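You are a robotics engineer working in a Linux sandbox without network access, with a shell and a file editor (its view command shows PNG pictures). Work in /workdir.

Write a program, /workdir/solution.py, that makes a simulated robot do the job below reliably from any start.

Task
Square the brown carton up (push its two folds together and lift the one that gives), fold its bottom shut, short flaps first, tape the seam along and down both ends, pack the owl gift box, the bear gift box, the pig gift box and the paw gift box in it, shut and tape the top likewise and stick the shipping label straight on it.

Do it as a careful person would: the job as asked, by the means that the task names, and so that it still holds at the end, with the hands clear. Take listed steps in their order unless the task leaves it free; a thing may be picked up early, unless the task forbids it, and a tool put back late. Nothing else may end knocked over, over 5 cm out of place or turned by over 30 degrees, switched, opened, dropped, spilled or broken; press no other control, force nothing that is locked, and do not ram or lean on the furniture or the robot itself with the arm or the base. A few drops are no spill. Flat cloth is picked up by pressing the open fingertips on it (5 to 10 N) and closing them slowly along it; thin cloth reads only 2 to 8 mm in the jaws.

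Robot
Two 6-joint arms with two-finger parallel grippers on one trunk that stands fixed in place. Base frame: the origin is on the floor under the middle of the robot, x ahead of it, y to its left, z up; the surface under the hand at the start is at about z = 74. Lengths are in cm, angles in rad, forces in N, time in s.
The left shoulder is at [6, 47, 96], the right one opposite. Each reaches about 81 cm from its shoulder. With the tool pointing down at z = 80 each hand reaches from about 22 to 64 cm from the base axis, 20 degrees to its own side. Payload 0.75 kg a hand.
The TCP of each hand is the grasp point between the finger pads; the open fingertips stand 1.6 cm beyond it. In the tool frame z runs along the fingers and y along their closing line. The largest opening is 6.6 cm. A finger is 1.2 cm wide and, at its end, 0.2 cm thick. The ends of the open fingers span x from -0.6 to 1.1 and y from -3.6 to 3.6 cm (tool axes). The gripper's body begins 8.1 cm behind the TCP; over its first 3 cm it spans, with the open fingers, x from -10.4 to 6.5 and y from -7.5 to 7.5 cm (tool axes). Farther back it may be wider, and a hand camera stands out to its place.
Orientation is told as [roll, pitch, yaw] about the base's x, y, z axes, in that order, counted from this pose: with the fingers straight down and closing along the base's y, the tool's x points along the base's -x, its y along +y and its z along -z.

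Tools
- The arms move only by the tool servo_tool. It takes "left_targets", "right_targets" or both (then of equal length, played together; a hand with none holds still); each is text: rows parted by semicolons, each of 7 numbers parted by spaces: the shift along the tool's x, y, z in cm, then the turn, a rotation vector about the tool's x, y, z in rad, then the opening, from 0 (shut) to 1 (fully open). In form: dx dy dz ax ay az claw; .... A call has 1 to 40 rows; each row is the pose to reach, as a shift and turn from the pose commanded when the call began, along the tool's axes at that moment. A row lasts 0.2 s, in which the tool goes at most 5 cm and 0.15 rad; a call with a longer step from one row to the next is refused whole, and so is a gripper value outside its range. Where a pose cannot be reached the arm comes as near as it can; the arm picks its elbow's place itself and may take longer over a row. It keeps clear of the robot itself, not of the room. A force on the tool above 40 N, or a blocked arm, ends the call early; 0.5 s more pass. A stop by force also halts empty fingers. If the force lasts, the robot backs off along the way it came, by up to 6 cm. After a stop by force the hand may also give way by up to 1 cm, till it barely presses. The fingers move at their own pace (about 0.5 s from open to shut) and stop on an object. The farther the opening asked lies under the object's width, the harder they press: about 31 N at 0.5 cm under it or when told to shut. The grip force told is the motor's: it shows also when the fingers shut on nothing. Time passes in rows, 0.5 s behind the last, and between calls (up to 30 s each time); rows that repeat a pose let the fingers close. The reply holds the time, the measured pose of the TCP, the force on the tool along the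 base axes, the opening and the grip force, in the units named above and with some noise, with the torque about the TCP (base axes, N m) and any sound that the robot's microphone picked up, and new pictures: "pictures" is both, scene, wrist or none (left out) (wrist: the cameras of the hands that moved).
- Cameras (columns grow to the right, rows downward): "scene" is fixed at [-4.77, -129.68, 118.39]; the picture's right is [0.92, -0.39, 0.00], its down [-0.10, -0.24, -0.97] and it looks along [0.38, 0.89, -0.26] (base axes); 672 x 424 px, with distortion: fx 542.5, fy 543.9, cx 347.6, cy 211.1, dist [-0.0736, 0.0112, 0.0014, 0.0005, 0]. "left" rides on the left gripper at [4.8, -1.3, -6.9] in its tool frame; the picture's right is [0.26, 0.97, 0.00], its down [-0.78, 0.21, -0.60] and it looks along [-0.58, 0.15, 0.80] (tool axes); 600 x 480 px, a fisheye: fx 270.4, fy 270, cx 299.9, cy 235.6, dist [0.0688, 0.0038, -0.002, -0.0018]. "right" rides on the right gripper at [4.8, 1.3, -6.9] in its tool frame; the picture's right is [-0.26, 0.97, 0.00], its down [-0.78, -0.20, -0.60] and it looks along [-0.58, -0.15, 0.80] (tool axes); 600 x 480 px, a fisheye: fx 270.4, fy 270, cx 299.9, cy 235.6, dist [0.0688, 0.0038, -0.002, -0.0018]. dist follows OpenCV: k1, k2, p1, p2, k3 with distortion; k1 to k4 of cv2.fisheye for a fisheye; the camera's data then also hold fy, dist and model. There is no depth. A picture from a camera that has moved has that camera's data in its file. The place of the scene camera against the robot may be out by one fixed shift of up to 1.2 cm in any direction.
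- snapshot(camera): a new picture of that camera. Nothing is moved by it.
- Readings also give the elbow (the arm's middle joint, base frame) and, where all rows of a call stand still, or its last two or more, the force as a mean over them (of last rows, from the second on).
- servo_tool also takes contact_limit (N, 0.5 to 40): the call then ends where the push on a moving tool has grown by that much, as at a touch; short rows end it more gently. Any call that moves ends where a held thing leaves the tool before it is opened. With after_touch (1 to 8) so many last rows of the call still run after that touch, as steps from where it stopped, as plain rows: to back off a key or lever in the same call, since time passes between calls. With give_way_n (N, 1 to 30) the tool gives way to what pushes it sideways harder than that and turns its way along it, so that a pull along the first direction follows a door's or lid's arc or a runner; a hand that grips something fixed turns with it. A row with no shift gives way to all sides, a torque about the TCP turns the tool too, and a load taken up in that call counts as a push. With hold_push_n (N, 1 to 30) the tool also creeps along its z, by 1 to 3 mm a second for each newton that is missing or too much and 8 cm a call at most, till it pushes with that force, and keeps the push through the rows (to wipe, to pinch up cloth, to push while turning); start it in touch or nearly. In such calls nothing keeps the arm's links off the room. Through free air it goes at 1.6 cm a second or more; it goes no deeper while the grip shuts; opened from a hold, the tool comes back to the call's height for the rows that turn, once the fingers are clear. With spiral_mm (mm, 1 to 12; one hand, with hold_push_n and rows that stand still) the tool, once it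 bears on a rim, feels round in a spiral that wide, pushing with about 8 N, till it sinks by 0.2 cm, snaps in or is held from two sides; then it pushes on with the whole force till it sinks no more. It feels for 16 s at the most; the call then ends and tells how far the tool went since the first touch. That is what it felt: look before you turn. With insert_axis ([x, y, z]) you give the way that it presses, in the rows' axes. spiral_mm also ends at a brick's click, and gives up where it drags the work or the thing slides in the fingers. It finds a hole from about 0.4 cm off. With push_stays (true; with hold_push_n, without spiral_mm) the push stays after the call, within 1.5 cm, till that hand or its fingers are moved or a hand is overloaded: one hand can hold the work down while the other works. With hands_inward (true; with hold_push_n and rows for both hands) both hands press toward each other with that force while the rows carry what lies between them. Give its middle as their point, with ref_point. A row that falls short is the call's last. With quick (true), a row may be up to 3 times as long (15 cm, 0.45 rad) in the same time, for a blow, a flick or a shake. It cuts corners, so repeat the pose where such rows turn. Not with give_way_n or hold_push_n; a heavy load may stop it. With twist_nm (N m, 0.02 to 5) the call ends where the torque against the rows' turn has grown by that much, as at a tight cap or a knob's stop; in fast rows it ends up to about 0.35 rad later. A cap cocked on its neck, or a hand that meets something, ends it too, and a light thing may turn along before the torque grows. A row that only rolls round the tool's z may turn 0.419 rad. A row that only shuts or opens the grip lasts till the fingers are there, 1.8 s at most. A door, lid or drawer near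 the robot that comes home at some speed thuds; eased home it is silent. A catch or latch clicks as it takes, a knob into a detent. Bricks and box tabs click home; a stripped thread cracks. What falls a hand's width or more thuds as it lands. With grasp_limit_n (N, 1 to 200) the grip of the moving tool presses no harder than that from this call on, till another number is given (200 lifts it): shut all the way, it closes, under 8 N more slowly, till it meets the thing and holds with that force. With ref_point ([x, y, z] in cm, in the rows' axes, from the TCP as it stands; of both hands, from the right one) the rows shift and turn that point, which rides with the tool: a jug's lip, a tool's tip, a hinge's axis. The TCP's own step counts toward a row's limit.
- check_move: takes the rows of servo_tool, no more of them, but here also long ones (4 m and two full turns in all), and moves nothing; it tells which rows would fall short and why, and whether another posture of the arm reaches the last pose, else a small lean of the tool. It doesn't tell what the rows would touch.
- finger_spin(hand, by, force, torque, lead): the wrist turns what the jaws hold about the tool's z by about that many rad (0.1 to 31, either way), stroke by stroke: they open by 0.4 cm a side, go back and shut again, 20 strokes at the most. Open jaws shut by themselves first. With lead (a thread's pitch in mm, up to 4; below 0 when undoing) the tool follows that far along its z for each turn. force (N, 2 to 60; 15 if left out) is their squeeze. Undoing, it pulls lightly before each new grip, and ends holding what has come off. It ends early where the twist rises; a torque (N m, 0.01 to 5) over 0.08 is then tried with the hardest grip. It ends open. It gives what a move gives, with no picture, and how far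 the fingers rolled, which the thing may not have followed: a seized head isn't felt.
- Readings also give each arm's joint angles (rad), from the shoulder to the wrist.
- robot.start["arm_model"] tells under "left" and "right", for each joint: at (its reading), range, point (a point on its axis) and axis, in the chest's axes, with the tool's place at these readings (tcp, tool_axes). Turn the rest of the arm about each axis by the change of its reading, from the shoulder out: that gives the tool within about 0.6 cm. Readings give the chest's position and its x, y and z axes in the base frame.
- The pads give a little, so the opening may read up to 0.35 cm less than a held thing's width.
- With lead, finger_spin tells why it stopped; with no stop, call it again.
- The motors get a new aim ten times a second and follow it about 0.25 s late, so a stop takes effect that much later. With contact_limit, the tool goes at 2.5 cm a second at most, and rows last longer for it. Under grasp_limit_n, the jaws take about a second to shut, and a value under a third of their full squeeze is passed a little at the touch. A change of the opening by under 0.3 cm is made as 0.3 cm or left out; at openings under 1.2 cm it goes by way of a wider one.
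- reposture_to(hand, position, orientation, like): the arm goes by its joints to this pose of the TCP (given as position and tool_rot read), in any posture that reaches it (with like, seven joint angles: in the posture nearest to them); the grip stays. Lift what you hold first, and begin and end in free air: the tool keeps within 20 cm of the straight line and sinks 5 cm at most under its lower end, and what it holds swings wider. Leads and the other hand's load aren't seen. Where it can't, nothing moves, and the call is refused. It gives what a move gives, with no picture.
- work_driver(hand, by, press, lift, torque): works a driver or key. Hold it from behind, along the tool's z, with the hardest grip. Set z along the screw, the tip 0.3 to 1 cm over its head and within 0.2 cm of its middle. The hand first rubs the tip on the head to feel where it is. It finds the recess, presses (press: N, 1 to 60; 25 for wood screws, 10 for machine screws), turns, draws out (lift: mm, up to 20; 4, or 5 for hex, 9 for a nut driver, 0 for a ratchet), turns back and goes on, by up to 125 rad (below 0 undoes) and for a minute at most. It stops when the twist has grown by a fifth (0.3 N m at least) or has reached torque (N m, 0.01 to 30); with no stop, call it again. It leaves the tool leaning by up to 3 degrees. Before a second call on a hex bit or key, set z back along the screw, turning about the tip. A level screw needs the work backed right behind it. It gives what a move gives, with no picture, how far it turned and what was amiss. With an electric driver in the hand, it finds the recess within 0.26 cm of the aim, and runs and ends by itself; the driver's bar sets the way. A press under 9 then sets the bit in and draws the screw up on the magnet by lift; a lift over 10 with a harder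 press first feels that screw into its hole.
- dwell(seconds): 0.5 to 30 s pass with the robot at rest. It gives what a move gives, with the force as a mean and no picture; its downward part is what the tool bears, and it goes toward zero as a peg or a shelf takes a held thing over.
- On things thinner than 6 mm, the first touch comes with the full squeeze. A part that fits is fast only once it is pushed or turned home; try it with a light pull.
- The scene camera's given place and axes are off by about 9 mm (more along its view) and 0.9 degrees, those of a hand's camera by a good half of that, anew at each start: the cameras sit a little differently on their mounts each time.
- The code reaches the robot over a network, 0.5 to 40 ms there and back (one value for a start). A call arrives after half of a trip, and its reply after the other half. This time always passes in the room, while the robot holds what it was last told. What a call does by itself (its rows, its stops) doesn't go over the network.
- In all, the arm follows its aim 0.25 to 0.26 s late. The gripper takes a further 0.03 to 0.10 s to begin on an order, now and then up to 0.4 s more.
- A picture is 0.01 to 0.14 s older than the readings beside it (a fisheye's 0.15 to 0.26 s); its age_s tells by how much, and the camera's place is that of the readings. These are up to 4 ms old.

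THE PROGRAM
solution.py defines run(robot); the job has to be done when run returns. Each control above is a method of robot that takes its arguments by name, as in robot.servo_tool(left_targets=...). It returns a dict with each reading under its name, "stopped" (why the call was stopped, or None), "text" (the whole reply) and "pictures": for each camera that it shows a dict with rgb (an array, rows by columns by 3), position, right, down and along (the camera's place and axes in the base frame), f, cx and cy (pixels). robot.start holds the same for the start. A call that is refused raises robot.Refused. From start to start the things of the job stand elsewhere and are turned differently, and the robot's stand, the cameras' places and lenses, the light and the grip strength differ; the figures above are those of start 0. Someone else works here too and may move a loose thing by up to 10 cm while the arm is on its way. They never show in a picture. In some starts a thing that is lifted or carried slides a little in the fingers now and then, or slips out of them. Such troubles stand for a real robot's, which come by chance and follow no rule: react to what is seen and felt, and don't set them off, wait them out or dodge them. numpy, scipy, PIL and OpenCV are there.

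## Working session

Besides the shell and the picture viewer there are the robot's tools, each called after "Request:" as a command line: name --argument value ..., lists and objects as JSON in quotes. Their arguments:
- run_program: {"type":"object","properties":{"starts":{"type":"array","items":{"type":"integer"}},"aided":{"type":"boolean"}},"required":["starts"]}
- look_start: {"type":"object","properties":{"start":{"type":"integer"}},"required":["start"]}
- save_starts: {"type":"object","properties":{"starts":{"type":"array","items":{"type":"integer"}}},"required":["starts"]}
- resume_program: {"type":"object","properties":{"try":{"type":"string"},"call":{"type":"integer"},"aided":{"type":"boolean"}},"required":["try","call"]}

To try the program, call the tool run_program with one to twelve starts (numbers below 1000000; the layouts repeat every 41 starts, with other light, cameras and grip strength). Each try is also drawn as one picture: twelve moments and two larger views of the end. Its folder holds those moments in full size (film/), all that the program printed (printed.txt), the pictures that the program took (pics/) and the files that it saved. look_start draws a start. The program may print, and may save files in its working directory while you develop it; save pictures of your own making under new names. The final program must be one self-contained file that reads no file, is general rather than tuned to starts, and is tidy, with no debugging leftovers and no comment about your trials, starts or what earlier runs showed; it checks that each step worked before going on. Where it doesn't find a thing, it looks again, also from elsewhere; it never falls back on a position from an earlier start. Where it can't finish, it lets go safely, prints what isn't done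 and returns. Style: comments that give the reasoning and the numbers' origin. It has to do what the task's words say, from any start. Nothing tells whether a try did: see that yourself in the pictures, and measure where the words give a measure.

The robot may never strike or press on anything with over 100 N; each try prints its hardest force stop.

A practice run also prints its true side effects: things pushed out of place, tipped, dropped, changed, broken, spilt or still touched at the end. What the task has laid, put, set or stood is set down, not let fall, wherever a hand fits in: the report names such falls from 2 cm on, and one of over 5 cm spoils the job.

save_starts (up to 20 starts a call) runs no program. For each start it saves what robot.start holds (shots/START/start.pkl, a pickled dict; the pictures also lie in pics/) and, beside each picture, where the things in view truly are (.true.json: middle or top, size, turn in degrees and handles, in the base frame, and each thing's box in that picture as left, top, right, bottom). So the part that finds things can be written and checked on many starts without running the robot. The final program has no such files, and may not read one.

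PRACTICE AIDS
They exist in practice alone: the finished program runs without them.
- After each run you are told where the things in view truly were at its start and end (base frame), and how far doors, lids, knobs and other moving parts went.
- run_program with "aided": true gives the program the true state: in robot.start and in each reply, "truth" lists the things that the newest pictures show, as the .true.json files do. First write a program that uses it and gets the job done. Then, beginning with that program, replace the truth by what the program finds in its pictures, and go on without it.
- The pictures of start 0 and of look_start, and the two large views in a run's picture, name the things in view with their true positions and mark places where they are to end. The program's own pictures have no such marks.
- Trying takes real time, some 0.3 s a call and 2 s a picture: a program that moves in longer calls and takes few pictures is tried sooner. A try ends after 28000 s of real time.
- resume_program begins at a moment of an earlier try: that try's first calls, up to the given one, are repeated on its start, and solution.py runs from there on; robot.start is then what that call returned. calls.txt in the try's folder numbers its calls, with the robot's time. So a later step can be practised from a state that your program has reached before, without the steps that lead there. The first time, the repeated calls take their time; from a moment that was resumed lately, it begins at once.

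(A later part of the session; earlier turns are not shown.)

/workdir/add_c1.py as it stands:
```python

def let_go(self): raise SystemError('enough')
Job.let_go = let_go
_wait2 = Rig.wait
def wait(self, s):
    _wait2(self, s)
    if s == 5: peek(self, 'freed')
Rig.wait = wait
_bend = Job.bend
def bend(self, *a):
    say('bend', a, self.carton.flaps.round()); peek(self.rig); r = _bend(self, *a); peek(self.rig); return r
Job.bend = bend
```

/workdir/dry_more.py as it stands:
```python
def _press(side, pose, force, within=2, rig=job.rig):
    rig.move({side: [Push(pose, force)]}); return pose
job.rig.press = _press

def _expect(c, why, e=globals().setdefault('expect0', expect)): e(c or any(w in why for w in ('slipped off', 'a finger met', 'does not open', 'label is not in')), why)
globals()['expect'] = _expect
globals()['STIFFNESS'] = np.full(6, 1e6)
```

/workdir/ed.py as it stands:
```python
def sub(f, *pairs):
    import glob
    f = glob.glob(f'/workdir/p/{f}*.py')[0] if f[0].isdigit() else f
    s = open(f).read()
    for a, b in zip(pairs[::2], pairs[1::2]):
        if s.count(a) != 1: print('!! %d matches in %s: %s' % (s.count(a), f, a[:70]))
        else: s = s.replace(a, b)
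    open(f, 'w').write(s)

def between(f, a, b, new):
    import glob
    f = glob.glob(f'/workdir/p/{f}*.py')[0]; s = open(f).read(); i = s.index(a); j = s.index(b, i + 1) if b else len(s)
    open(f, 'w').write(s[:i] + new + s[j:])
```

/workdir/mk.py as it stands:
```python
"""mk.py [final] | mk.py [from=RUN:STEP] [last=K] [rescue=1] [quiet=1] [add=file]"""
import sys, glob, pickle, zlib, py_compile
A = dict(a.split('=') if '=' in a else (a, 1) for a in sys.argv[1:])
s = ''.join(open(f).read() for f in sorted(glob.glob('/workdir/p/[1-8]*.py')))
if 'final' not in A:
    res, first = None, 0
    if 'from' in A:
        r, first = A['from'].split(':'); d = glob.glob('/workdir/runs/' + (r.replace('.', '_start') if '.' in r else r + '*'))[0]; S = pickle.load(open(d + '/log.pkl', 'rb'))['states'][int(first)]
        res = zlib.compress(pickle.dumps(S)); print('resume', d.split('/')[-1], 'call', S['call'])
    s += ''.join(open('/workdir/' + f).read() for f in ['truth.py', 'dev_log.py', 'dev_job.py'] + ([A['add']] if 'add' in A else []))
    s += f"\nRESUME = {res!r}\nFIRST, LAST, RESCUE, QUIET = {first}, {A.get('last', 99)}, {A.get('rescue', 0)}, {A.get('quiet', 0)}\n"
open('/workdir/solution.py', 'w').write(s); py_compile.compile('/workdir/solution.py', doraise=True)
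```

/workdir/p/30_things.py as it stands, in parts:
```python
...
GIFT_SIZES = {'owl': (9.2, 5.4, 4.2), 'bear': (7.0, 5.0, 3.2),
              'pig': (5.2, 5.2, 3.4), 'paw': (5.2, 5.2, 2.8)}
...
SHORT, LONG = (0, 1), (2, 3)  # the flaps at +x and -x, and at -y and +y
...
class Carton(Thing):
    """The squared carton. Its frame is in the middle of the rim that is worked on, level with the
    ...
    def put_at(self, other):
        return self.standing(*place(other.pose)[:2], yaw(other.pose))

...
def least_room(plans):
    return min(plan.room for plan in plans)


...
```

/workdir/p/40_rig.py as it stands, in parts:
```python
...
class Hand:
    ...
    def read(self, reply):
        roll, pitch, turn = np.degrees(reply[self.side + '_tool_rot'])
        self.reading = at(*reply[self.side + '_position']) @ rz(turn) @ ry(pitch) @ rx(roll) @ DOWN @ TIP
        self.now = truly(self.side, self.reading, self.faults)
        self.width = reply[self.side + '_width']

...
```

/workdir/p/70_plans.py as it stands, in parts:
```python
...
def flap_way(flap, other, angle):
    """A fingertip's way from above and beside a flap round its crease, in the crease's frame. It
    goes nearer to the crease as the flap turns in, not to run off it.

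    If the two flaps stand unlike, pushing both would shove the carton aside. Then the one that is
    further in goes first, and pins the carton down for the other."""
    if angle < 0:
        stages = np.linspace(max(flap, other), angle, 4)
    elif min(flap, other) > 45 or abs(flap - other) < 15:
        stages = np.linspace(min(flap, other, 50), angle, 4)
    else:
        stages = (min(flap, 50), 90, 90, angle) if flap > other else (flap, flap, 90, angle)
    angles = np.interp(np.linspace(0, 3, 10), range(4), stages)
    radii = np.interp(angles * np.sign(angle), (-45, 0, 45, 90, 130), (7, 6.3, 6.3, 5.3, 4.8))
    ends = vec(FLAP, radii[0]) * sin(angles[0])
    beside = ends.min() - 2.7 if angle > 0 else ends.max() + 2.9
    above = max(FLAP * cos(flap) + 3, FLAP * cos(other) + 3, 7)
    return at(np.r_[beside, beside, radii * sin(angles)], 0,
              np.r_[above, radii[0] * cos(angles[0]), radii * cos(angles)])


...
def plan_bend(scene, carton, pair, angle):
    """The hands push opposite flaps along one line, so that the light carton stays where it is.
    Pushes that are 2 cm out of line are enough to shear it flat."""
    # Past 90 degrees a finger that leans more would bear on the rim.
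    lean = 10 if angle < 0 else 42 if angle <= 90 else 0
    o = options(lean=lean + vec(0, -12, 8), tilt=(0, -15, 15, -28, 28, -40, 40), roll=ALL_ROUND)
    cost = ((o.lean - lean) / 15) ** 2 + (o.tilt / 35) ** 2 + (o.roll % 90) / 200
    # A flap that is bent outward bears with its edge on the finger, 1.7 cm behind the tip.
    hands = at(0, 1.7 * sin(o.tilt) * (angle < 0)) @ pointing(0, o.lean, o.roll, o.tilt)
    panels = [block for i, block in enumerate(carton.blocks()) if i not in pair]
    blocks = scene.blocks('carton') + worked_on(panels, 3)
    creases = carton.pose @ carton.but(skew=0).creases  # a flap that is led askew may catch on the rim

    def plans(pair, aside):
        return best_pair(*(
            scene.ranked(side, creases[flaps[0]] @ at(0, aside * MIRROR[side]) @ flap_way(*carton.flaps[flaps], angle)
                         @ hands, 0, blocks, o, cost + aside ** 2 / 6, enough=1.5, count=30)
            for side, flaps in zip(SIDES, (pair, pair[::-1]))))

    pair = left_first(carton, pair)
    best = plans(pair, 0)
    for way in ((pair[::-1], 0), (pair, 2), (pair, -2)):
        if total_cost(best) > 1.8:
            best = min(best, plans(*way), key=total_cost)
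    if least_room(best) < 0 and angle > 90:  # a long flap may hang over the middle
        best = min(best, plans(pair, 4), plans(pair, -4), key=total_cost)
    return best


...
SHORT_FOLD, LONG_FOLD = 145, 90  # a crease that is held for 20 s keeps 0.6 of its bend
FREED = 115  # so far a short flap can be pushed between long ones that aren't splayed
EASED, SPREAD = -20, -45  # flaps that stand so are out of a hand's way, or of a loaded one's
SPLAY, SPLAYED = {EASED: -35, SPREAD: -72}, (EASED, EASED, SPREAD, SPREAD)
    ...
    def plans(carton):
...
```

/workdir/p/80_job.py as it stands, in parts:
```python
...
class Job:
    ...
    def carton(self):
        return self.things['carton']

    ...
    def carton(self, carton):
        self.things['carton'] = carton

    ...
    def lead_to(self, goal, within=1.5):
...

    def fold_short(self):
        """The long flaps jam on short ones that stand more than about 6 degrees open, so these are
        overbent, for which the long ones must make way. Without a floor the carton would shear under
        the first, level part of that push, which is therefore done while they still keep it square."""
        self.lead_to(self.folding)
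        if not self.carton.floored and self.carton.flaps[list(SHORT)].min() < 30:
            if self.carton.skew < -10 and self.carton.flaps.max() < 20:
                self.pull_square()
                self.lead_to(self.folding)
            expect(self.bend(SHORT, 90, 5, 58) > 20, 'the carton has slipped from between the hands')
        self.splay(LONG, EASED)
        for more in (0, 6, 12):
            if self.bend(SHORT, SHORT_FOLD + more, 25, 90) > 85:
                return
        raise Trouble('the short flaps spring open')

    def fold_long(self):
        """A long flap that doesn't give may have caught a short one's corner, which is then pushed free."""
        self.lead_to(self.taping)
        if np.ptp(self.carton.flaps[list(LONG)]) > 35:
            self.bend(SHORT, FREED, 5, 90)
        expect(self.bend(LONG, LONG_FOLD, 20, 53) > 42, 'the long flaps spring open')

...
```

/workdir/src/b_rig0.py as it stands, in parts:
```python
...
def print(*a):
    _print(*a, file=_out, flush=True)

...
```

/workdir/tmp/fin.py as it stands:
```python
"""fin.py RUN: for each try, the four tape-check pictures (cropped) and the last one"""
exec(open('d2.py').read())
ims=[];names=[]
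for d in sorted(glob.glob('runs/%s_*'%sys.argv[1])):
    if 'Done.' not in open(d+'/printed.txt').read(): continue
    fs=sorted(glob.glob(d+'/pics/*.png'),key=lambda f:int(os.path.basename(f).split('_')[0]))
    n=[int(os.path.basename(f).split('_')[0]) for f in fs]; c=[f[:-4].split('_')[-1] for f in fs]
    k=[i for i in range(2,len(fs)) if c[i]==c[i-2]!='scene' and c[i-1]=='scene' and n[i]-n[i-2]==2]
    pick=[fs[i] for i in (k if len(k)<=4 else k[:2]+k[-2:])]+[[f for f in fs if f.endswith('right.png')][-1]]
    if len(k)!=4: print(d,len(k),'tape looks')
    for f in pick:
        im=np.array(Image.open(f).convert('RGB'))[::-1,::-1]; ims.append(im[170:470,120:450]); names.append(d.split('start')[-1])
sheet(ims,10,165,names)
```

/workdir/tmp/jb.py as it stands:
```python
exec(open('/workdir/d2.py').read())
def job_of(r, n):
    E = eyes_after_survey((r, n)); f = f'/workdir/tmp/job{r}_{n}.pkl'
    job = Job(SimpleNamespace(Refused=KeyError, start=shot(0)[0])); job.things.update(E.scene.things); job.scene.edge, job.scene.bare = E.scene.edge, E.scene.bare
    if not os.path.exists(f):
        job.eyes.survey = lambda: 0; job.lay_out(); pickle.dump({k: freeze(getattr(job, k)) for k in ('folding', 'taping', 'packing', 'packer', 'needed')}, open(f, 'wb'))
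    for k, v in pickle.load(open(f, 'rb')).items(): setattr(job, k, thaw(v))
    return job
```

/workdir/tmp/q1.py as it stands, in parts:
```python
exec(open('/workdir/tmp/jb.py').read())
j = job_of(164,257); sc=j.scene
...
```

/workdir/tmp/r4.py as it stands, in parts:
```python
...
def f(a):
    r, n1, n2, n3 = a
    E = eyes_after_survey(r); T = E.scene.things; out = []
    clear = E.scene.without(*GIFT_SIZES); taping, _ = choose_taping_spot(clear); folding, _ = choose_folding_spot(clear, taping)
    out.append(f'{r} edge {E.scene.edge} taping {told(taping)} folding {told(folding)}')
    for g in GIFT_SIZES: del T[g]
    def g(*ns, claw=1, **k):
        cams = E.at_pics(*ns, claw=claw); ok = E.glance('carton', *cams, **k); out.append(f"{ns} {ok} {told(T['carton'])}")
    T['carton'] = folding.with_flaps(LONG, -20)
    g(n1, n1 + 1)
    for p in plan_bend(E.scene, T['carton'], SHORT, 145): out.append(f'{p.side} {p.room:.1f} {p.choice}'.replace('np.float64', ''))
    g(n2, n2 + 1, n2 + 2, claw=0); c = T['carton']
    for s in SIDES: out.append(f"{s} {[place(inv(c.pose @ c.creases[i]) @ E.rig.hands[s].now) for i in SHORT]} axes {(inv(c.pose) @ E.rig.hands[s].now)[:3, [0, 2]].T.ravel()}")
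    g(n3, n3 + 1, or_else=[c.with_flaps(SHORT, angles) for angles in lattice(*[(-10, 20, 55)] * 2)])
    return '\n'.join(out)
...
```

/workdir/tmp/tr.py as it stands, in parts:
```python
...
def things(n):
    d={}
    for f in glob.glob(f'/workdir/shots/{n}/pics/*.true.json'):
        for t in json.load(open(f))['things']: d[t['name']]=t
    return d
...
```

```bash
cd /workdir && export OMP_NUM_THREADS=1 OPENBLAS_NUM_THREADS=1 && cat > tmp/e.py <<'E'
from ed import *
sub('70', '''    if least_room(best) < 0 and angle > 90:  # a long flap may hang over the middle
        best = min(best, plans(pair, 4), plans(pair, -4), key=total_cost)
''', '', '''FREED = 115  # so far a short flap can be pushed between long ones that aren't splayed
''', '', '''        stages = np.linspace(max(flap, other), angle, 4)
''', '''        stages = np.linspace(min(max(flap, other), flap + 25), angle, 4)
''')
sub('80', '''        """A long flap that doesn't give may have caught a short one's corner, which is then pushed free."""
        self.lead_to(self.taping)
        if np.ptp(self.carton.flaps[list(LONG)]) > 35:
            self.bend(SHORT, FREED, 5, 90)
''', '''        """If only one of them has given way, a short flap's corner may lie in the other's crease."""
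        if np.ptp(self.carton.flaps[list(LONG)]) > 35 and self.carton.flaps[list(LONG)].max() > 20:
            self.fold_short(12)
        self.lead_to(self.taping)
''', 'def fold_short(self):', 'def fold_short(self, further=0):', 'for more in (0, 6, 12):', 'for more in range(further, 13, 6):')
E
PYTHONPATH=. python3 tmp/e.py
cat > tmp/q2.py <<'E'
exec(open('/workdir/tmp/jb.py').read())
j = job_of(164,259); sc=j.scene
for g in GIFT_SIZES: del j.things[g]
for f,pair,a in (((91,91,40,-13),LONG,-35),((91,91,-13,40),LONG,-35),((91,91,53,2),LONG,-35),((91,91,-20,-20),SHORT,157),((91,91,-20,-20),SHORT,151),((91,91,-20,-20),SHORT,145),((91,91,10,-30),SHORT,157)):
    c=Carton(None,f,False).put_at(j.folding); j.carton=c
    ps=plan_bend(sc,c,pair,a); print(f,a,[(round(p.room,1),round(p.cost,1),p.choice.lean,p.choice.tilt,p.choice.roll) for p in ps])
E
python3 tmp/q2.py 2>&1 | sed 's/np.float64//g'
grep -l "long.*jammed" runs/*/printed.txt | tr '\n' ' '; echo; grep -h -A1 "== 6 fold" runs/*/out.txt | grep -o "\] \[[^]]*\]$" | sort | uniq | tail -60 | tr -d '\n]'; python3 mkf.py 164 259 292 6 6 'C(taping,90,90,40,-13)' add_c1.py >/dev/null
```

```text
(91, 91, 40, -13) -35 [((3.6), (2.5), (18.0), (40.0), (-135.0)), ((1.0), (1.8), (10.0), (15.0), (-180.0))]
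(91, 91, -13, 40) -35 [((3.6), (2.5), (18.0), (40.0), (-135.0)), ((1.0), (1.8), (10.0), (15.0), (-180.0))]
(91, 91, 53, 2) -35 [((3.6), (2.5), (18.0), (40.0), (-135.0)), ((-1.4), (58.7), (18.0), (0.0), (0.0))]
(91, 91, -20, -20) 157 [((-0.7), (29.6), (0.0), (0.0), (-135.0)), ((0.1), (5.4), (0.0), (0.0), (-180.0))]
(91, 91, -20, -20) 151 [((-0.3), (14.1), (0.0), (0.0), (-135.0)), ((0.5), (2.8), (0.0), (0.0), (-180.0))]
(91, 91, -20, -20) 145 [((0.2), (1.9), (0.0), (0.0), (-135.0)), ((0.4), (1.6), (8.0), (0.0), (-180.0))]
(91, 91, 10, -30) 157 [((-0.7), (30.3), (0.0), (0.0), (-135.0)), ((0.1), (6.8), (0.0), (0.0), (-180.0))]
runs/108_start75/printed.txt runs/116_start113/printed.txt runs/116_start152/printed.txt runs/121_start212/printed.txt runs/164_start259/printed.txt runs/164_start264/printed.txt 
 [  0  90  91 -28 -15 [  0  92  92 -25 -19 [  0  92  93 -25 -16 [  0  93  93 -26 -16 [  1  91  91 -23 -19 [  1  92  92 -20 -19 [  1  92  92 -22 -17 [  1  93  92 -20 -20 [  1  93  93 -26 -16 [  2  92  91 -22 -19 [  2  92  92 -19 -20 [  2  92  92 -25 -19 [  2  92  92 -26 -17 [  2  92  92 -26 -18 [  2  92  96 -23 -18 [  2  92  96 -25 -17 [  2  92  97 -24 -19 [  2  93  93 -21 -17 [  2  93  97 -25 -18 [  2  93  97 -27 -18 [  2  93  98 -28 -18 [  2  94  98 -27 -18 [  2  95  97 -23 -19 [ -1  92  94 -24 -19 [ -2  89  92 -28 -18 [ -2  90  92 -29 -16 [ -2  92  92  40 -13 [ -2  92  92 -22 -18 [ -2  96  96 -24 -21 [ -2 100 100 -27 -16 [-2 80 86 -1 -2 [-2 93 92 53 53 [-2 98 98 -1 -1
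```

Request:
resume_program --try "164_start259" --call 292 --aided true

```text
start 259: the program ran to its end; ended at 839 s after 91 calls; force stops 0; side effects: none; picture: runs/166_start259/film.png
truly, at the start (base frame, cm): brown carton middle [36.3, -23.8, 74.2], turned -82.0 degrees; owl gift box middle [43.2, 9.7, 76.1], turned 14.0 degrees; brown carton inside top [31.9, -24.4, 82.3], turned -82.0 degrees; bear gift box middle [42.0, 22.0, 75.6], turned 56.0 degrees; pig gift box middle [45.0, -3.2, 75.7], turned -63.0 degrees; paw gift box middle [32.4, 5.5, 75.4], turned -32.0 degrees; shipping label middle [56.0, 1.1, 81.5], turned -83.0 degrees; brown carton left wall middle [35.9, -20.8, 74.8], turned to 2.0 degrees (shut 90.0, open 0.0); brown carton left bottom flap middle [27.2, -22.0, 74.8], turned to 0.0 degrees (shut 90.0, open 0.0); brown carton front bottom flap middle [27.3, -25.1, 74.2], turned to 0.0 degrees (shut 90.0, open 0.0); brown carton left top flap middle [44.6, -19.6, 74.8], turned to 0.0 degrees (shut 90.0, open 0.0); brown carton front top flap middle [45.4, -22.5, 74.2], turned to 0.0 degrees (shut 90.0, open 0.0); brown carton back wall middle [38.6, -39.6, 75.1], turned to 178.0 degrees (shut 90.0, open 0.0); brown carton back bottom flap middle [29.5, -40.9, 75.1], turned to 0.0 degrees (shut 90.0, open 0.0); brown carton back top flap middle [47.6, -38.4, 75.1], turned to 0.0 degrees (shut 90.0, open 0.0); brown carton right wall middle [39.0, -42.6, 74.5], turned to 2.0 degrees (shut 90.0, open 0.0)
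truly, at the end (base frame, cm): brown carton middle [42.1, -7.1, 87.1], turned 137.0 degrees; owl gift box middle [56.3, 25.5, 76.1], turned 20.0 degrees; bear gift box middle [42.3, 31.9, 75.6], turned 40.0 degrees; pig gift box middle [32.6, 26.1, 75.7], turned -130.0 degrees; paw gift box middle [58.5, 39.5, 75.4], turned -30.0 degrees; shipping label middle [56.0, 1.1, 81.5], turned -83.0 degrees; brown carton back bottom flap middle [33.1, -16.6, 94.6], turned to 53.5 degrees (shut 90.0, open 0.0); brown carton back wall middle [30.9, -19.0, 87.1], turned to 90.9 degrees (shut 90.0, open 0.0); brown carton left bottom flap middle [41.8, -17.8, 91.3], turned to 98.0 degrees (shut 90.0, open 0.0); brown carton left wall middle [44.8, -20.6, 87.1], turned to 89.1 degrees (shut 90.0, open 0.0); brown carton front bottom flap middle [39.9, -9.5, 94.6], turned to 53.7 degrees (shut 90.0, open 0.0); brown carton right bottom flap middle [31.2, -8.2, 91.7], turned to 92.2 degrees (shut 90.0, open 0.0); brown carton back top flap middle [31.0, -18.9, 78.0], turned to 1.7 degrees (shut 90.0, open 0.0); brown carton left top flap middle [44.8, -20.6, 78.4], turned to -0.0 degrees (shut 90.0, open 0.0); brown carton right wall middle [28.3, -5.5, 87.1], turned to 89.1 degrees (shut 90.0, open 0.0); cottage roof middle [51.0, 60.5, 78.3], turned -90.0 degrees
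truly, parts that move: brown carton left wall turns from 90 (shut) to 0 (open) degrees: 2 at the start, 2 to 90.7 on the way, 89.1 at the end; brown carton left bottom flap turns from 90 (shut) to 0 (open) degrees: 0 at the start, 0 to 160.7 on the way, 98 at the end; brown carton front bottom flap turns from 90 (shut) to 0 (open) degrees: 0 at the start, -49 to 90.7 on the way, 53.7 at the end; brown carton left top flap turns from 90 (shut) to 0 (open) degrees: 0 at the start, 0 to 0 on the way, -0 at the end; brown carton front top flap turns from 90 (shut) to 0 (open) degrees: 0 at the start, -1.3 to 0.9 on the way, 0.3 at the end; brown carton back wall turns from 90 (shut) to 0 (open) degrees: 178 at the start, 89.2 to 178 on the way, 90.9 at the end; brown carton back bottom flap turns from 90 (shut) to 0 (open) degrees: 0 at the start, -39.1 to 90.6 on the way, 53.5 at the end; brown carton back top flap turns from 90 (shut) to 0 (open) degrees: 0 at the start, -0.3 to 9.1 on the way, 1.7 at the end
Done.
```

```bash
cd /workdir; cut -c1-220 runs/166_start259/out.txt | tail -40
```

```text
  616 == 6 fold the long bottom flaps
  618 #0 see carton ls 1.03 err [-0.4 -0.1  0.1 -0.1] [ 0 -4 -4  1 -1] true [ 41.   -6.2  92.1 138.1] [ -2  92  92  40 -13]
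  630 #1 see carton rs 1.01 err [-0.5 -0.1 -0.  -0.6] [ 1  2 -2  1 -3] true [ 41.   -6.2  92.1 138.1] [ -2  92  92  40 -13]
  634   width 0.24 miss [ 0.   0.1 -0. ]
  648 #2 BAD carton ls 0.92 err [-0.3  0.1  0.1 -0.6] [  0  -6  -1 -14  -1] true [ 36.4  -6.   92.1 120. ] [ -2  92  92  40 -14]
  648 bend ((2, 3), -35, 10, -20) [ 86.  91.  26. -15.]
  648    peek [ 36.4  -6.   92.1 120. ] [ -2  92  92  40 -14]
  662 #3 see carton lrs 0.97 err [-0.3  0.1  0.1 -0.1] [ 0  1 -1  1 -1] true [ 36.4  -6.   92.1 120. ] [ -2  92  92  40 -14]
  677    held [ 36.4  -5.9  92.1 119.8] [ -1  92  92 -49 -39]
  692 #4 see carton ls 1.03 err [-0.3  0.1  0.1 -0.6] [ 0 -6  0  1  0] true [ 35.9  -6.2  92.1 119.6] [ -2  92  92 -19 -21]
  692    peek [ 35.9  -6.2  92.1 119.6] [ -2  92  92 -19 -21]
  692 bend ((0, 1), 157, 25, 90) [ 86.  92. -18. -21.]
  692    peek [ 35.9  -6.2  92.1 119.6] [ -2  92  92 -19 -21]
  710 #5 see carton lrs 0.97 err [-0.5  0.   0.  -0.4] [ 0 -8 -1  0  1] true [ 35.9  -6.2  92.1 119.6] [ -2  92  92 -19 -21]
  710    bend/l -0.7 finger-0x16x18@11 lean=0 tilt=0 roll=-135
  710    bend/r 0.0 finger-0x16x18@11 lean=0 tilt=0 roll=-180
  741    held [ 35.5  -5.6  92.1 119.4] [  1 151 161 -19 -21]
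  751 #6 see carton ls 1.05 err [-0.5 -0.1  0.  -0. ] [ 1 -1  0 -1  0] true [ 35.6  -5.6  92.1 119.4] [  1  92  98 -19 -21]
  751    peek [ 35.6  -5.6  92.1 119.4] [  1  92  98 -19 -21]
  754 #7 see carton ls 1.02 err [-0.5 -0.2  0.   0.2] [ 1 -2  2 -2 -1] true [ 35.6  -5.6  92.1 119.4] [  1  92  98 -19 -21]
  766 #8 see carton rs 1.01 err [-0.6 -0.1 -0.  -0.6] [ 1  2 -2 -2  2] true [ 35.6  -5.6  92.1 119.4] [  1  92  98 -19 -21]
  770   width 0.24 miss [ 0.1  0.1 -0. ]
  787 #9 see carton ls 1.01 err [-0.5  0.  -0.  -0.5] [ 0 -8 -1 -1  1] true [ 36.  -13.8  92.1 135.5] [  0  92  98 -19 -21]
  787 bend ((2, 3), 90, 20, 53) [ 84.  97. -19. -20.]
  787    peek [ 36.  -13.8  92.1 135.5] [  0  92  98 -19 -21]
  796 #10 see carton lrs 1.04 err [-0.3  0.1 -0.  -0.3] [ 0  0 -1  0  1] true [ 36.  -13.8  92.1 135.5] [  0  92  98 -19 -21]
  796    bend/l 0.6 reach@0 lean=30 tilt=28 roll=-90
  823    held [ 36.5 -13.   92.1 137.4] [-1 96 98 91 91]
  832 #11 see carton ls 1.04 err [-0.4  0.2  0.1 -0.4] [ 0 -3 -1  1  1] true [ 36.6 -13.   92.1 137.5] [-1 92 98 54 54]
  832    peek [ 36.6 -13.   92.1 137.5] [-1 92 98 54 54]
  838 real 258 s, 55 calls, 37 pictures
```

```bash
cd /workdir && export OMP_NUM_THREADS=1 OPENBLAS_NUM_THREADS=1 && awk 'length > 120' p/*.py; cp -r p p_bak23; python3 mkf.py 164 257 220 4 4 'raised(Flat(at(32,-34.2,74)@rz(4)), 93)' add_c1.py >/dev/null; (nohup python3 dry.py "[38]" 0.0 > tmp/dry38.txt 2>&1 &)
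```

```text
(no output)
```

Request:
resume_program --try "164_start257" --call 220 --aided true

```text
start 257: the program ran to its end; ended at 503 s after 20 calls; force stops 0; side effects: none; picture: runs/167_start257/film.png
truly, at the start (base frame, cm): brown carton middle [38.7, -21.7, 74.2], turned -66.0 degrees; owl gift box middle [39.7, 21.0, 76.1], turned -83.0 degrees; brown carton inside top [34.7, -23.5, 82.3], turned -66.0 degrees; bear gift box middle [30.7, 11.9, 75.6], turned -129.0 degrees; pig gift box middle [34.7, 31.2, 75.7], turned -66.0 degrees; paw gift box middle [34.1, 1.0, 75.4], turned -74.0 degrees; shipping label middle [43.2, 4.0, 81.5], turned -84.0 degrees; brown carton left wall middle [37.5, -18.9, 74.8], turned to 2.0 degrees (shut 90.0, open 0.0); brown carton left bottom flap middle [29.5, -22.5, 74.8], turned to 0.0 degrees (shut 90.0, open 0.0); brown carton left top flap middle [45.5, -15.3, 74.8], turned to 0.0 degrees (shut 90.0, open 0.0); brown carton front bottom flap middle [30.4, -25.4, 74.2], turned to 0.0 degrees (shut 90.0, open 0.0); brown carton front top flap middle [47.1, -17.9, 74.2], turned to 0.0 degrees (shut 90.0, open 0.0); label feeder middle [45.7, 4.3, 77.7], turned -84.0 degrees; brown carton back wall middle [45.3, -36.3, 75.1], turned to 178.0 degrees (shut 90.0, open 0.0); brown carton back bottom flap middle [36.9, -40.0, 75.1], turned to 0.0 degrees (shut 90.0, open 0.0); brown carton back top flap middle [53.6, -32.5, 75.1], turned to 0.0 degrees (shut 90.0, open 0.0)
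truly, at the end (base frame, cm): brown carton middle [40.8, -6.8, 87.1], turned 135.0 degrees; owl gift box middle [55.8, -12.5, 76.1], turned -140.0 degrees; brown carton inside top [35.0, -12.5, 91.6], turned 135.0 degrees; bear gift box middle [30.7, 11.9, 75.6], turned -129.0 degrees; pig gift box middle [57.8, -20.4, 75.7], turned 80.0 degrees; paw gift box middle [61.6, -47.8, 75.4], turned -160.0 degrees; shipping label middle [43.2, 4.0, 81.5], turned -84.0 degrees; brown carton back bottom flap middle [28.5, -17.5, 96.3], turned to -0.1 degrees (shut 90.0, open 0.0); brown carton left bottom flap middle [42.5, -20.1, 95.9], turned to -0.0 degrees (shut 90.0, open 0.0); brown carton back wall middle [28.5, -17.5, 87.1], turned to 93.7 degrees (shut 90.0, open 0.0); brown carton left wall middle [42.5, -20.1, 87.1], turned to 86.3 degrees (shut 90.0, open 0.0); little owl middle [31.5, 51.0, 75.9], turned -90.0 degrees; brown carton front bottom flap middle [40.8, -6.7, 96.3], turned to -0.4 degrees (shut 90.0, open 0.0); brown carton back top flap middle [28.4, -17.6, 78.0], turned to -1.2 degrees (shut 90.0, open 0.0); brown carton right bottom flap middle [26.8, -4.2, 95.9], turned to 0.1 degrees (shut 90.0, open 0.0); brown carton left top flap middle [42.5, -20.1, 78.4], turned to 0.0 degrees (shut 90.0, open 0.0)
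truly, parts that move: brown carton left wall turns from 90 (shut) to 0 (open) degrees: 2 at the start, 2 to 135 on the way, 86.3 at the end; brown carton left bottom flap turns from 90 (shut) to 0 (open) degrees: 0 at the start, 0 to 0 on the way, -0 at the end; brown carton left top flap turns from 90 (shut) to 0 (open) degrees: 0 at the start, 0 to 0 on the way, 0 at the end; brown carton front bottom flap turns from 90 (shut) to 0 (open) degrees: 0 at the start, -0.4 to 1.2 on the way, -0.4 at the end; brown carton front top flap turns from 90 (shut) to 0 (open) degrees: 0 at the start, 0 to 3.3 on the way, 1 at the end; brown carton back wall turns from 90 (shut) to 0 (open) degrees: 178 at the start, 45 to 178 on the way, 93.7 at the end; brown carton back bottom flap turns from 90 (shut) to 0 (open) degrees: 0 at the start, -6.4 to 0.1 on the way, -0.1 at the end; brown carton back top flap turns from 90 (shut) to 0 (open) degrees: 0 at the start, -1.2 to 0 on the way, -1.2 at the end
Done.
```

```bash
cd /workdir; cut -c1-220 runs/167_start257/out.txt | tail -30; cat tmp/dry38.txt; python3 tmp/fin.py 164
```

```text
  457 == 4 stand it up
  462 #0 see carton rs 0.94 err [0.2 0.1 0.1 0.5] [-1 -2  0 -1 -3] true [ 26.9 -34.2  82.4 -85.4] [ 3  0 -1  1  0]
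  471 #1 see carton rs 0.97 err [-0.1 -0.   0.2 -1. ] [-1 -2 -1  0 -1] true [ 26.4 -28.3  82.4 -84.9] [3 0 0 1 0]
  482 #2 see carton rs 0.92 err [ 0.1  0.3  0.1 -0.8] [ 0 -2 -1  0  0] true [ 26.4 -28.3  82.4 -84.9] [3 0 0 1 0]
  487   width 0.28 miss [0.1 0.  0.1]
  503 real 504 s, 14 calls, 7 pictures
38lF cpu95: 
```

View /workdir/tmp/a.png

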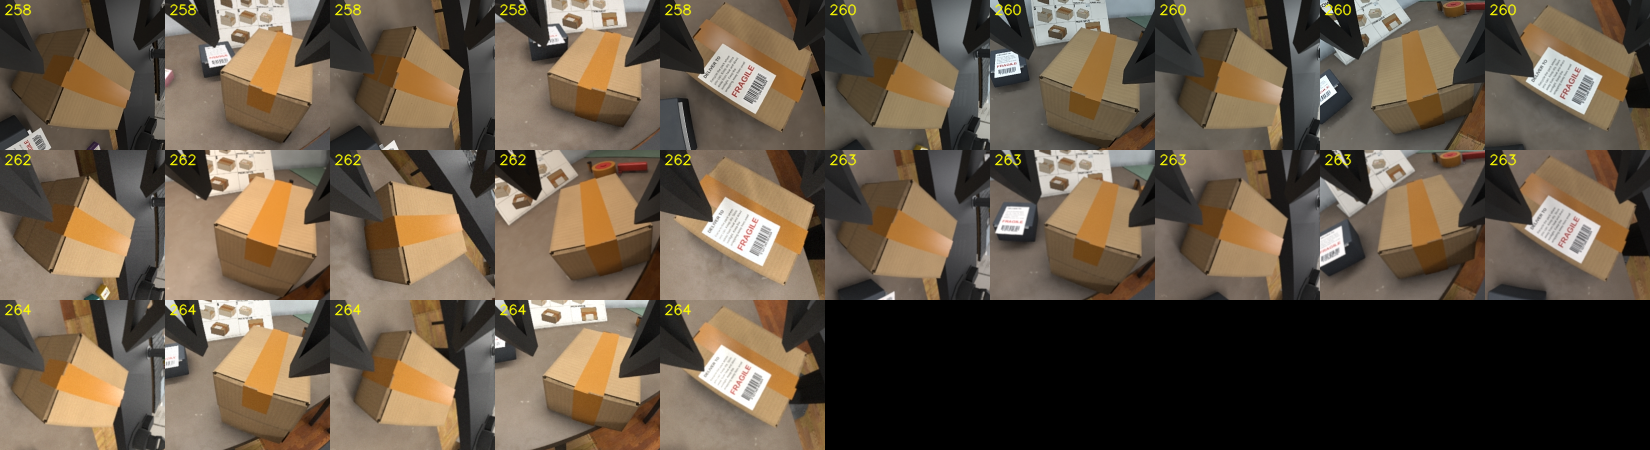

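```bash
cd /workdir && python3 mk.py final && cp solution.py final_168.py && diff final_163.py solution.py; grep -n "open(\|pickle\|truth\|imwrite" solution.py | head
```

```text
1729a1730,1738
> def plan_shove(scene, tube, by):
>     """Open fingertips push the lying carton by the middle of its right wall, so that it goes straight."""
>     o, middle = options(lean=(35, 45, 55), roll=(0, 180)), tube.pose @ at(z=-WALL / 2)
>     track = at(*place(middle)) @ rz(yaw(middle)) @ at(-by * vec(0, 0, 0.5, 1, 1))
>     paths = track @ at(LENGTH + vec(5, 3, 0.5, 0.5, 5), 0, vec(11, 0, 0, 0, 11)) @ pointing(180, o.lean, o.roll)
>     blocks = [*scene.blocks('carton'), Block(track, vec(LENGTH, DEPTH, WIDTH), 5)]
>     return scene.best(RIGHT, paths, 1.0, blocks, o, ((o.lean - 45) / 15) ** 2)
> 
> 
1762c1771
<         stages = np.linspace(max(flap, other), angle, 4)
---
>         stages = np.linspace(min(max(flap, other), flap + 25), angle, 4)
2436c2445,2446
<         """If the carton has slid out of the right hand's reach, the left one does it."""
---
>         """If the carton has slid out of the right hand's reach, the left one does it. If it lies too
>         close before the right arm's foot, it is first pushed aside."""
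2443a2454,2456
>         def shoved(by):
>             return self.carton.but(pose=self.carton.pose @ at(-by))
> 
2445a2459,2466
>         if (here := planner(self.carton)).room < 0.2:
>             by, plans = cheapest([(by / 5, by) for by in (6, 10, 14)],
>                                  lambda by: (plan_shove(self.scene, self.carton, by), planner(shoved(by))))
>             if least_room(plans) > 0.2 and total_cost(plans) < here.cost:
>                 plan, = self.approach('carton', lambda tube: plan_shove(self.scene, tube, by), 1.0)
>                 self.rig.move({RIGHT: plan.path[1:]}, 5)
>                 self.carton = shoved(by)
>                 self.eyes.find('carton', RIGHT, 30, 60)
2529c2550
<     def fold_short(self):
---
>     def fold_short(self, further=0):
2540c2561
<         for more in (0, 6, 12):
---
>         for more in range(further, 13, 6):
2545a2567,2569
>         """If only one of them has given way, a short flap's corner may lie in the other's crease."""
>         if np.ptp(self.carton.flaps[list(LONG)]) > 35 and self.carton.flaps[list(LONG)].max() > 20:
>             self.fold_short(12)
```

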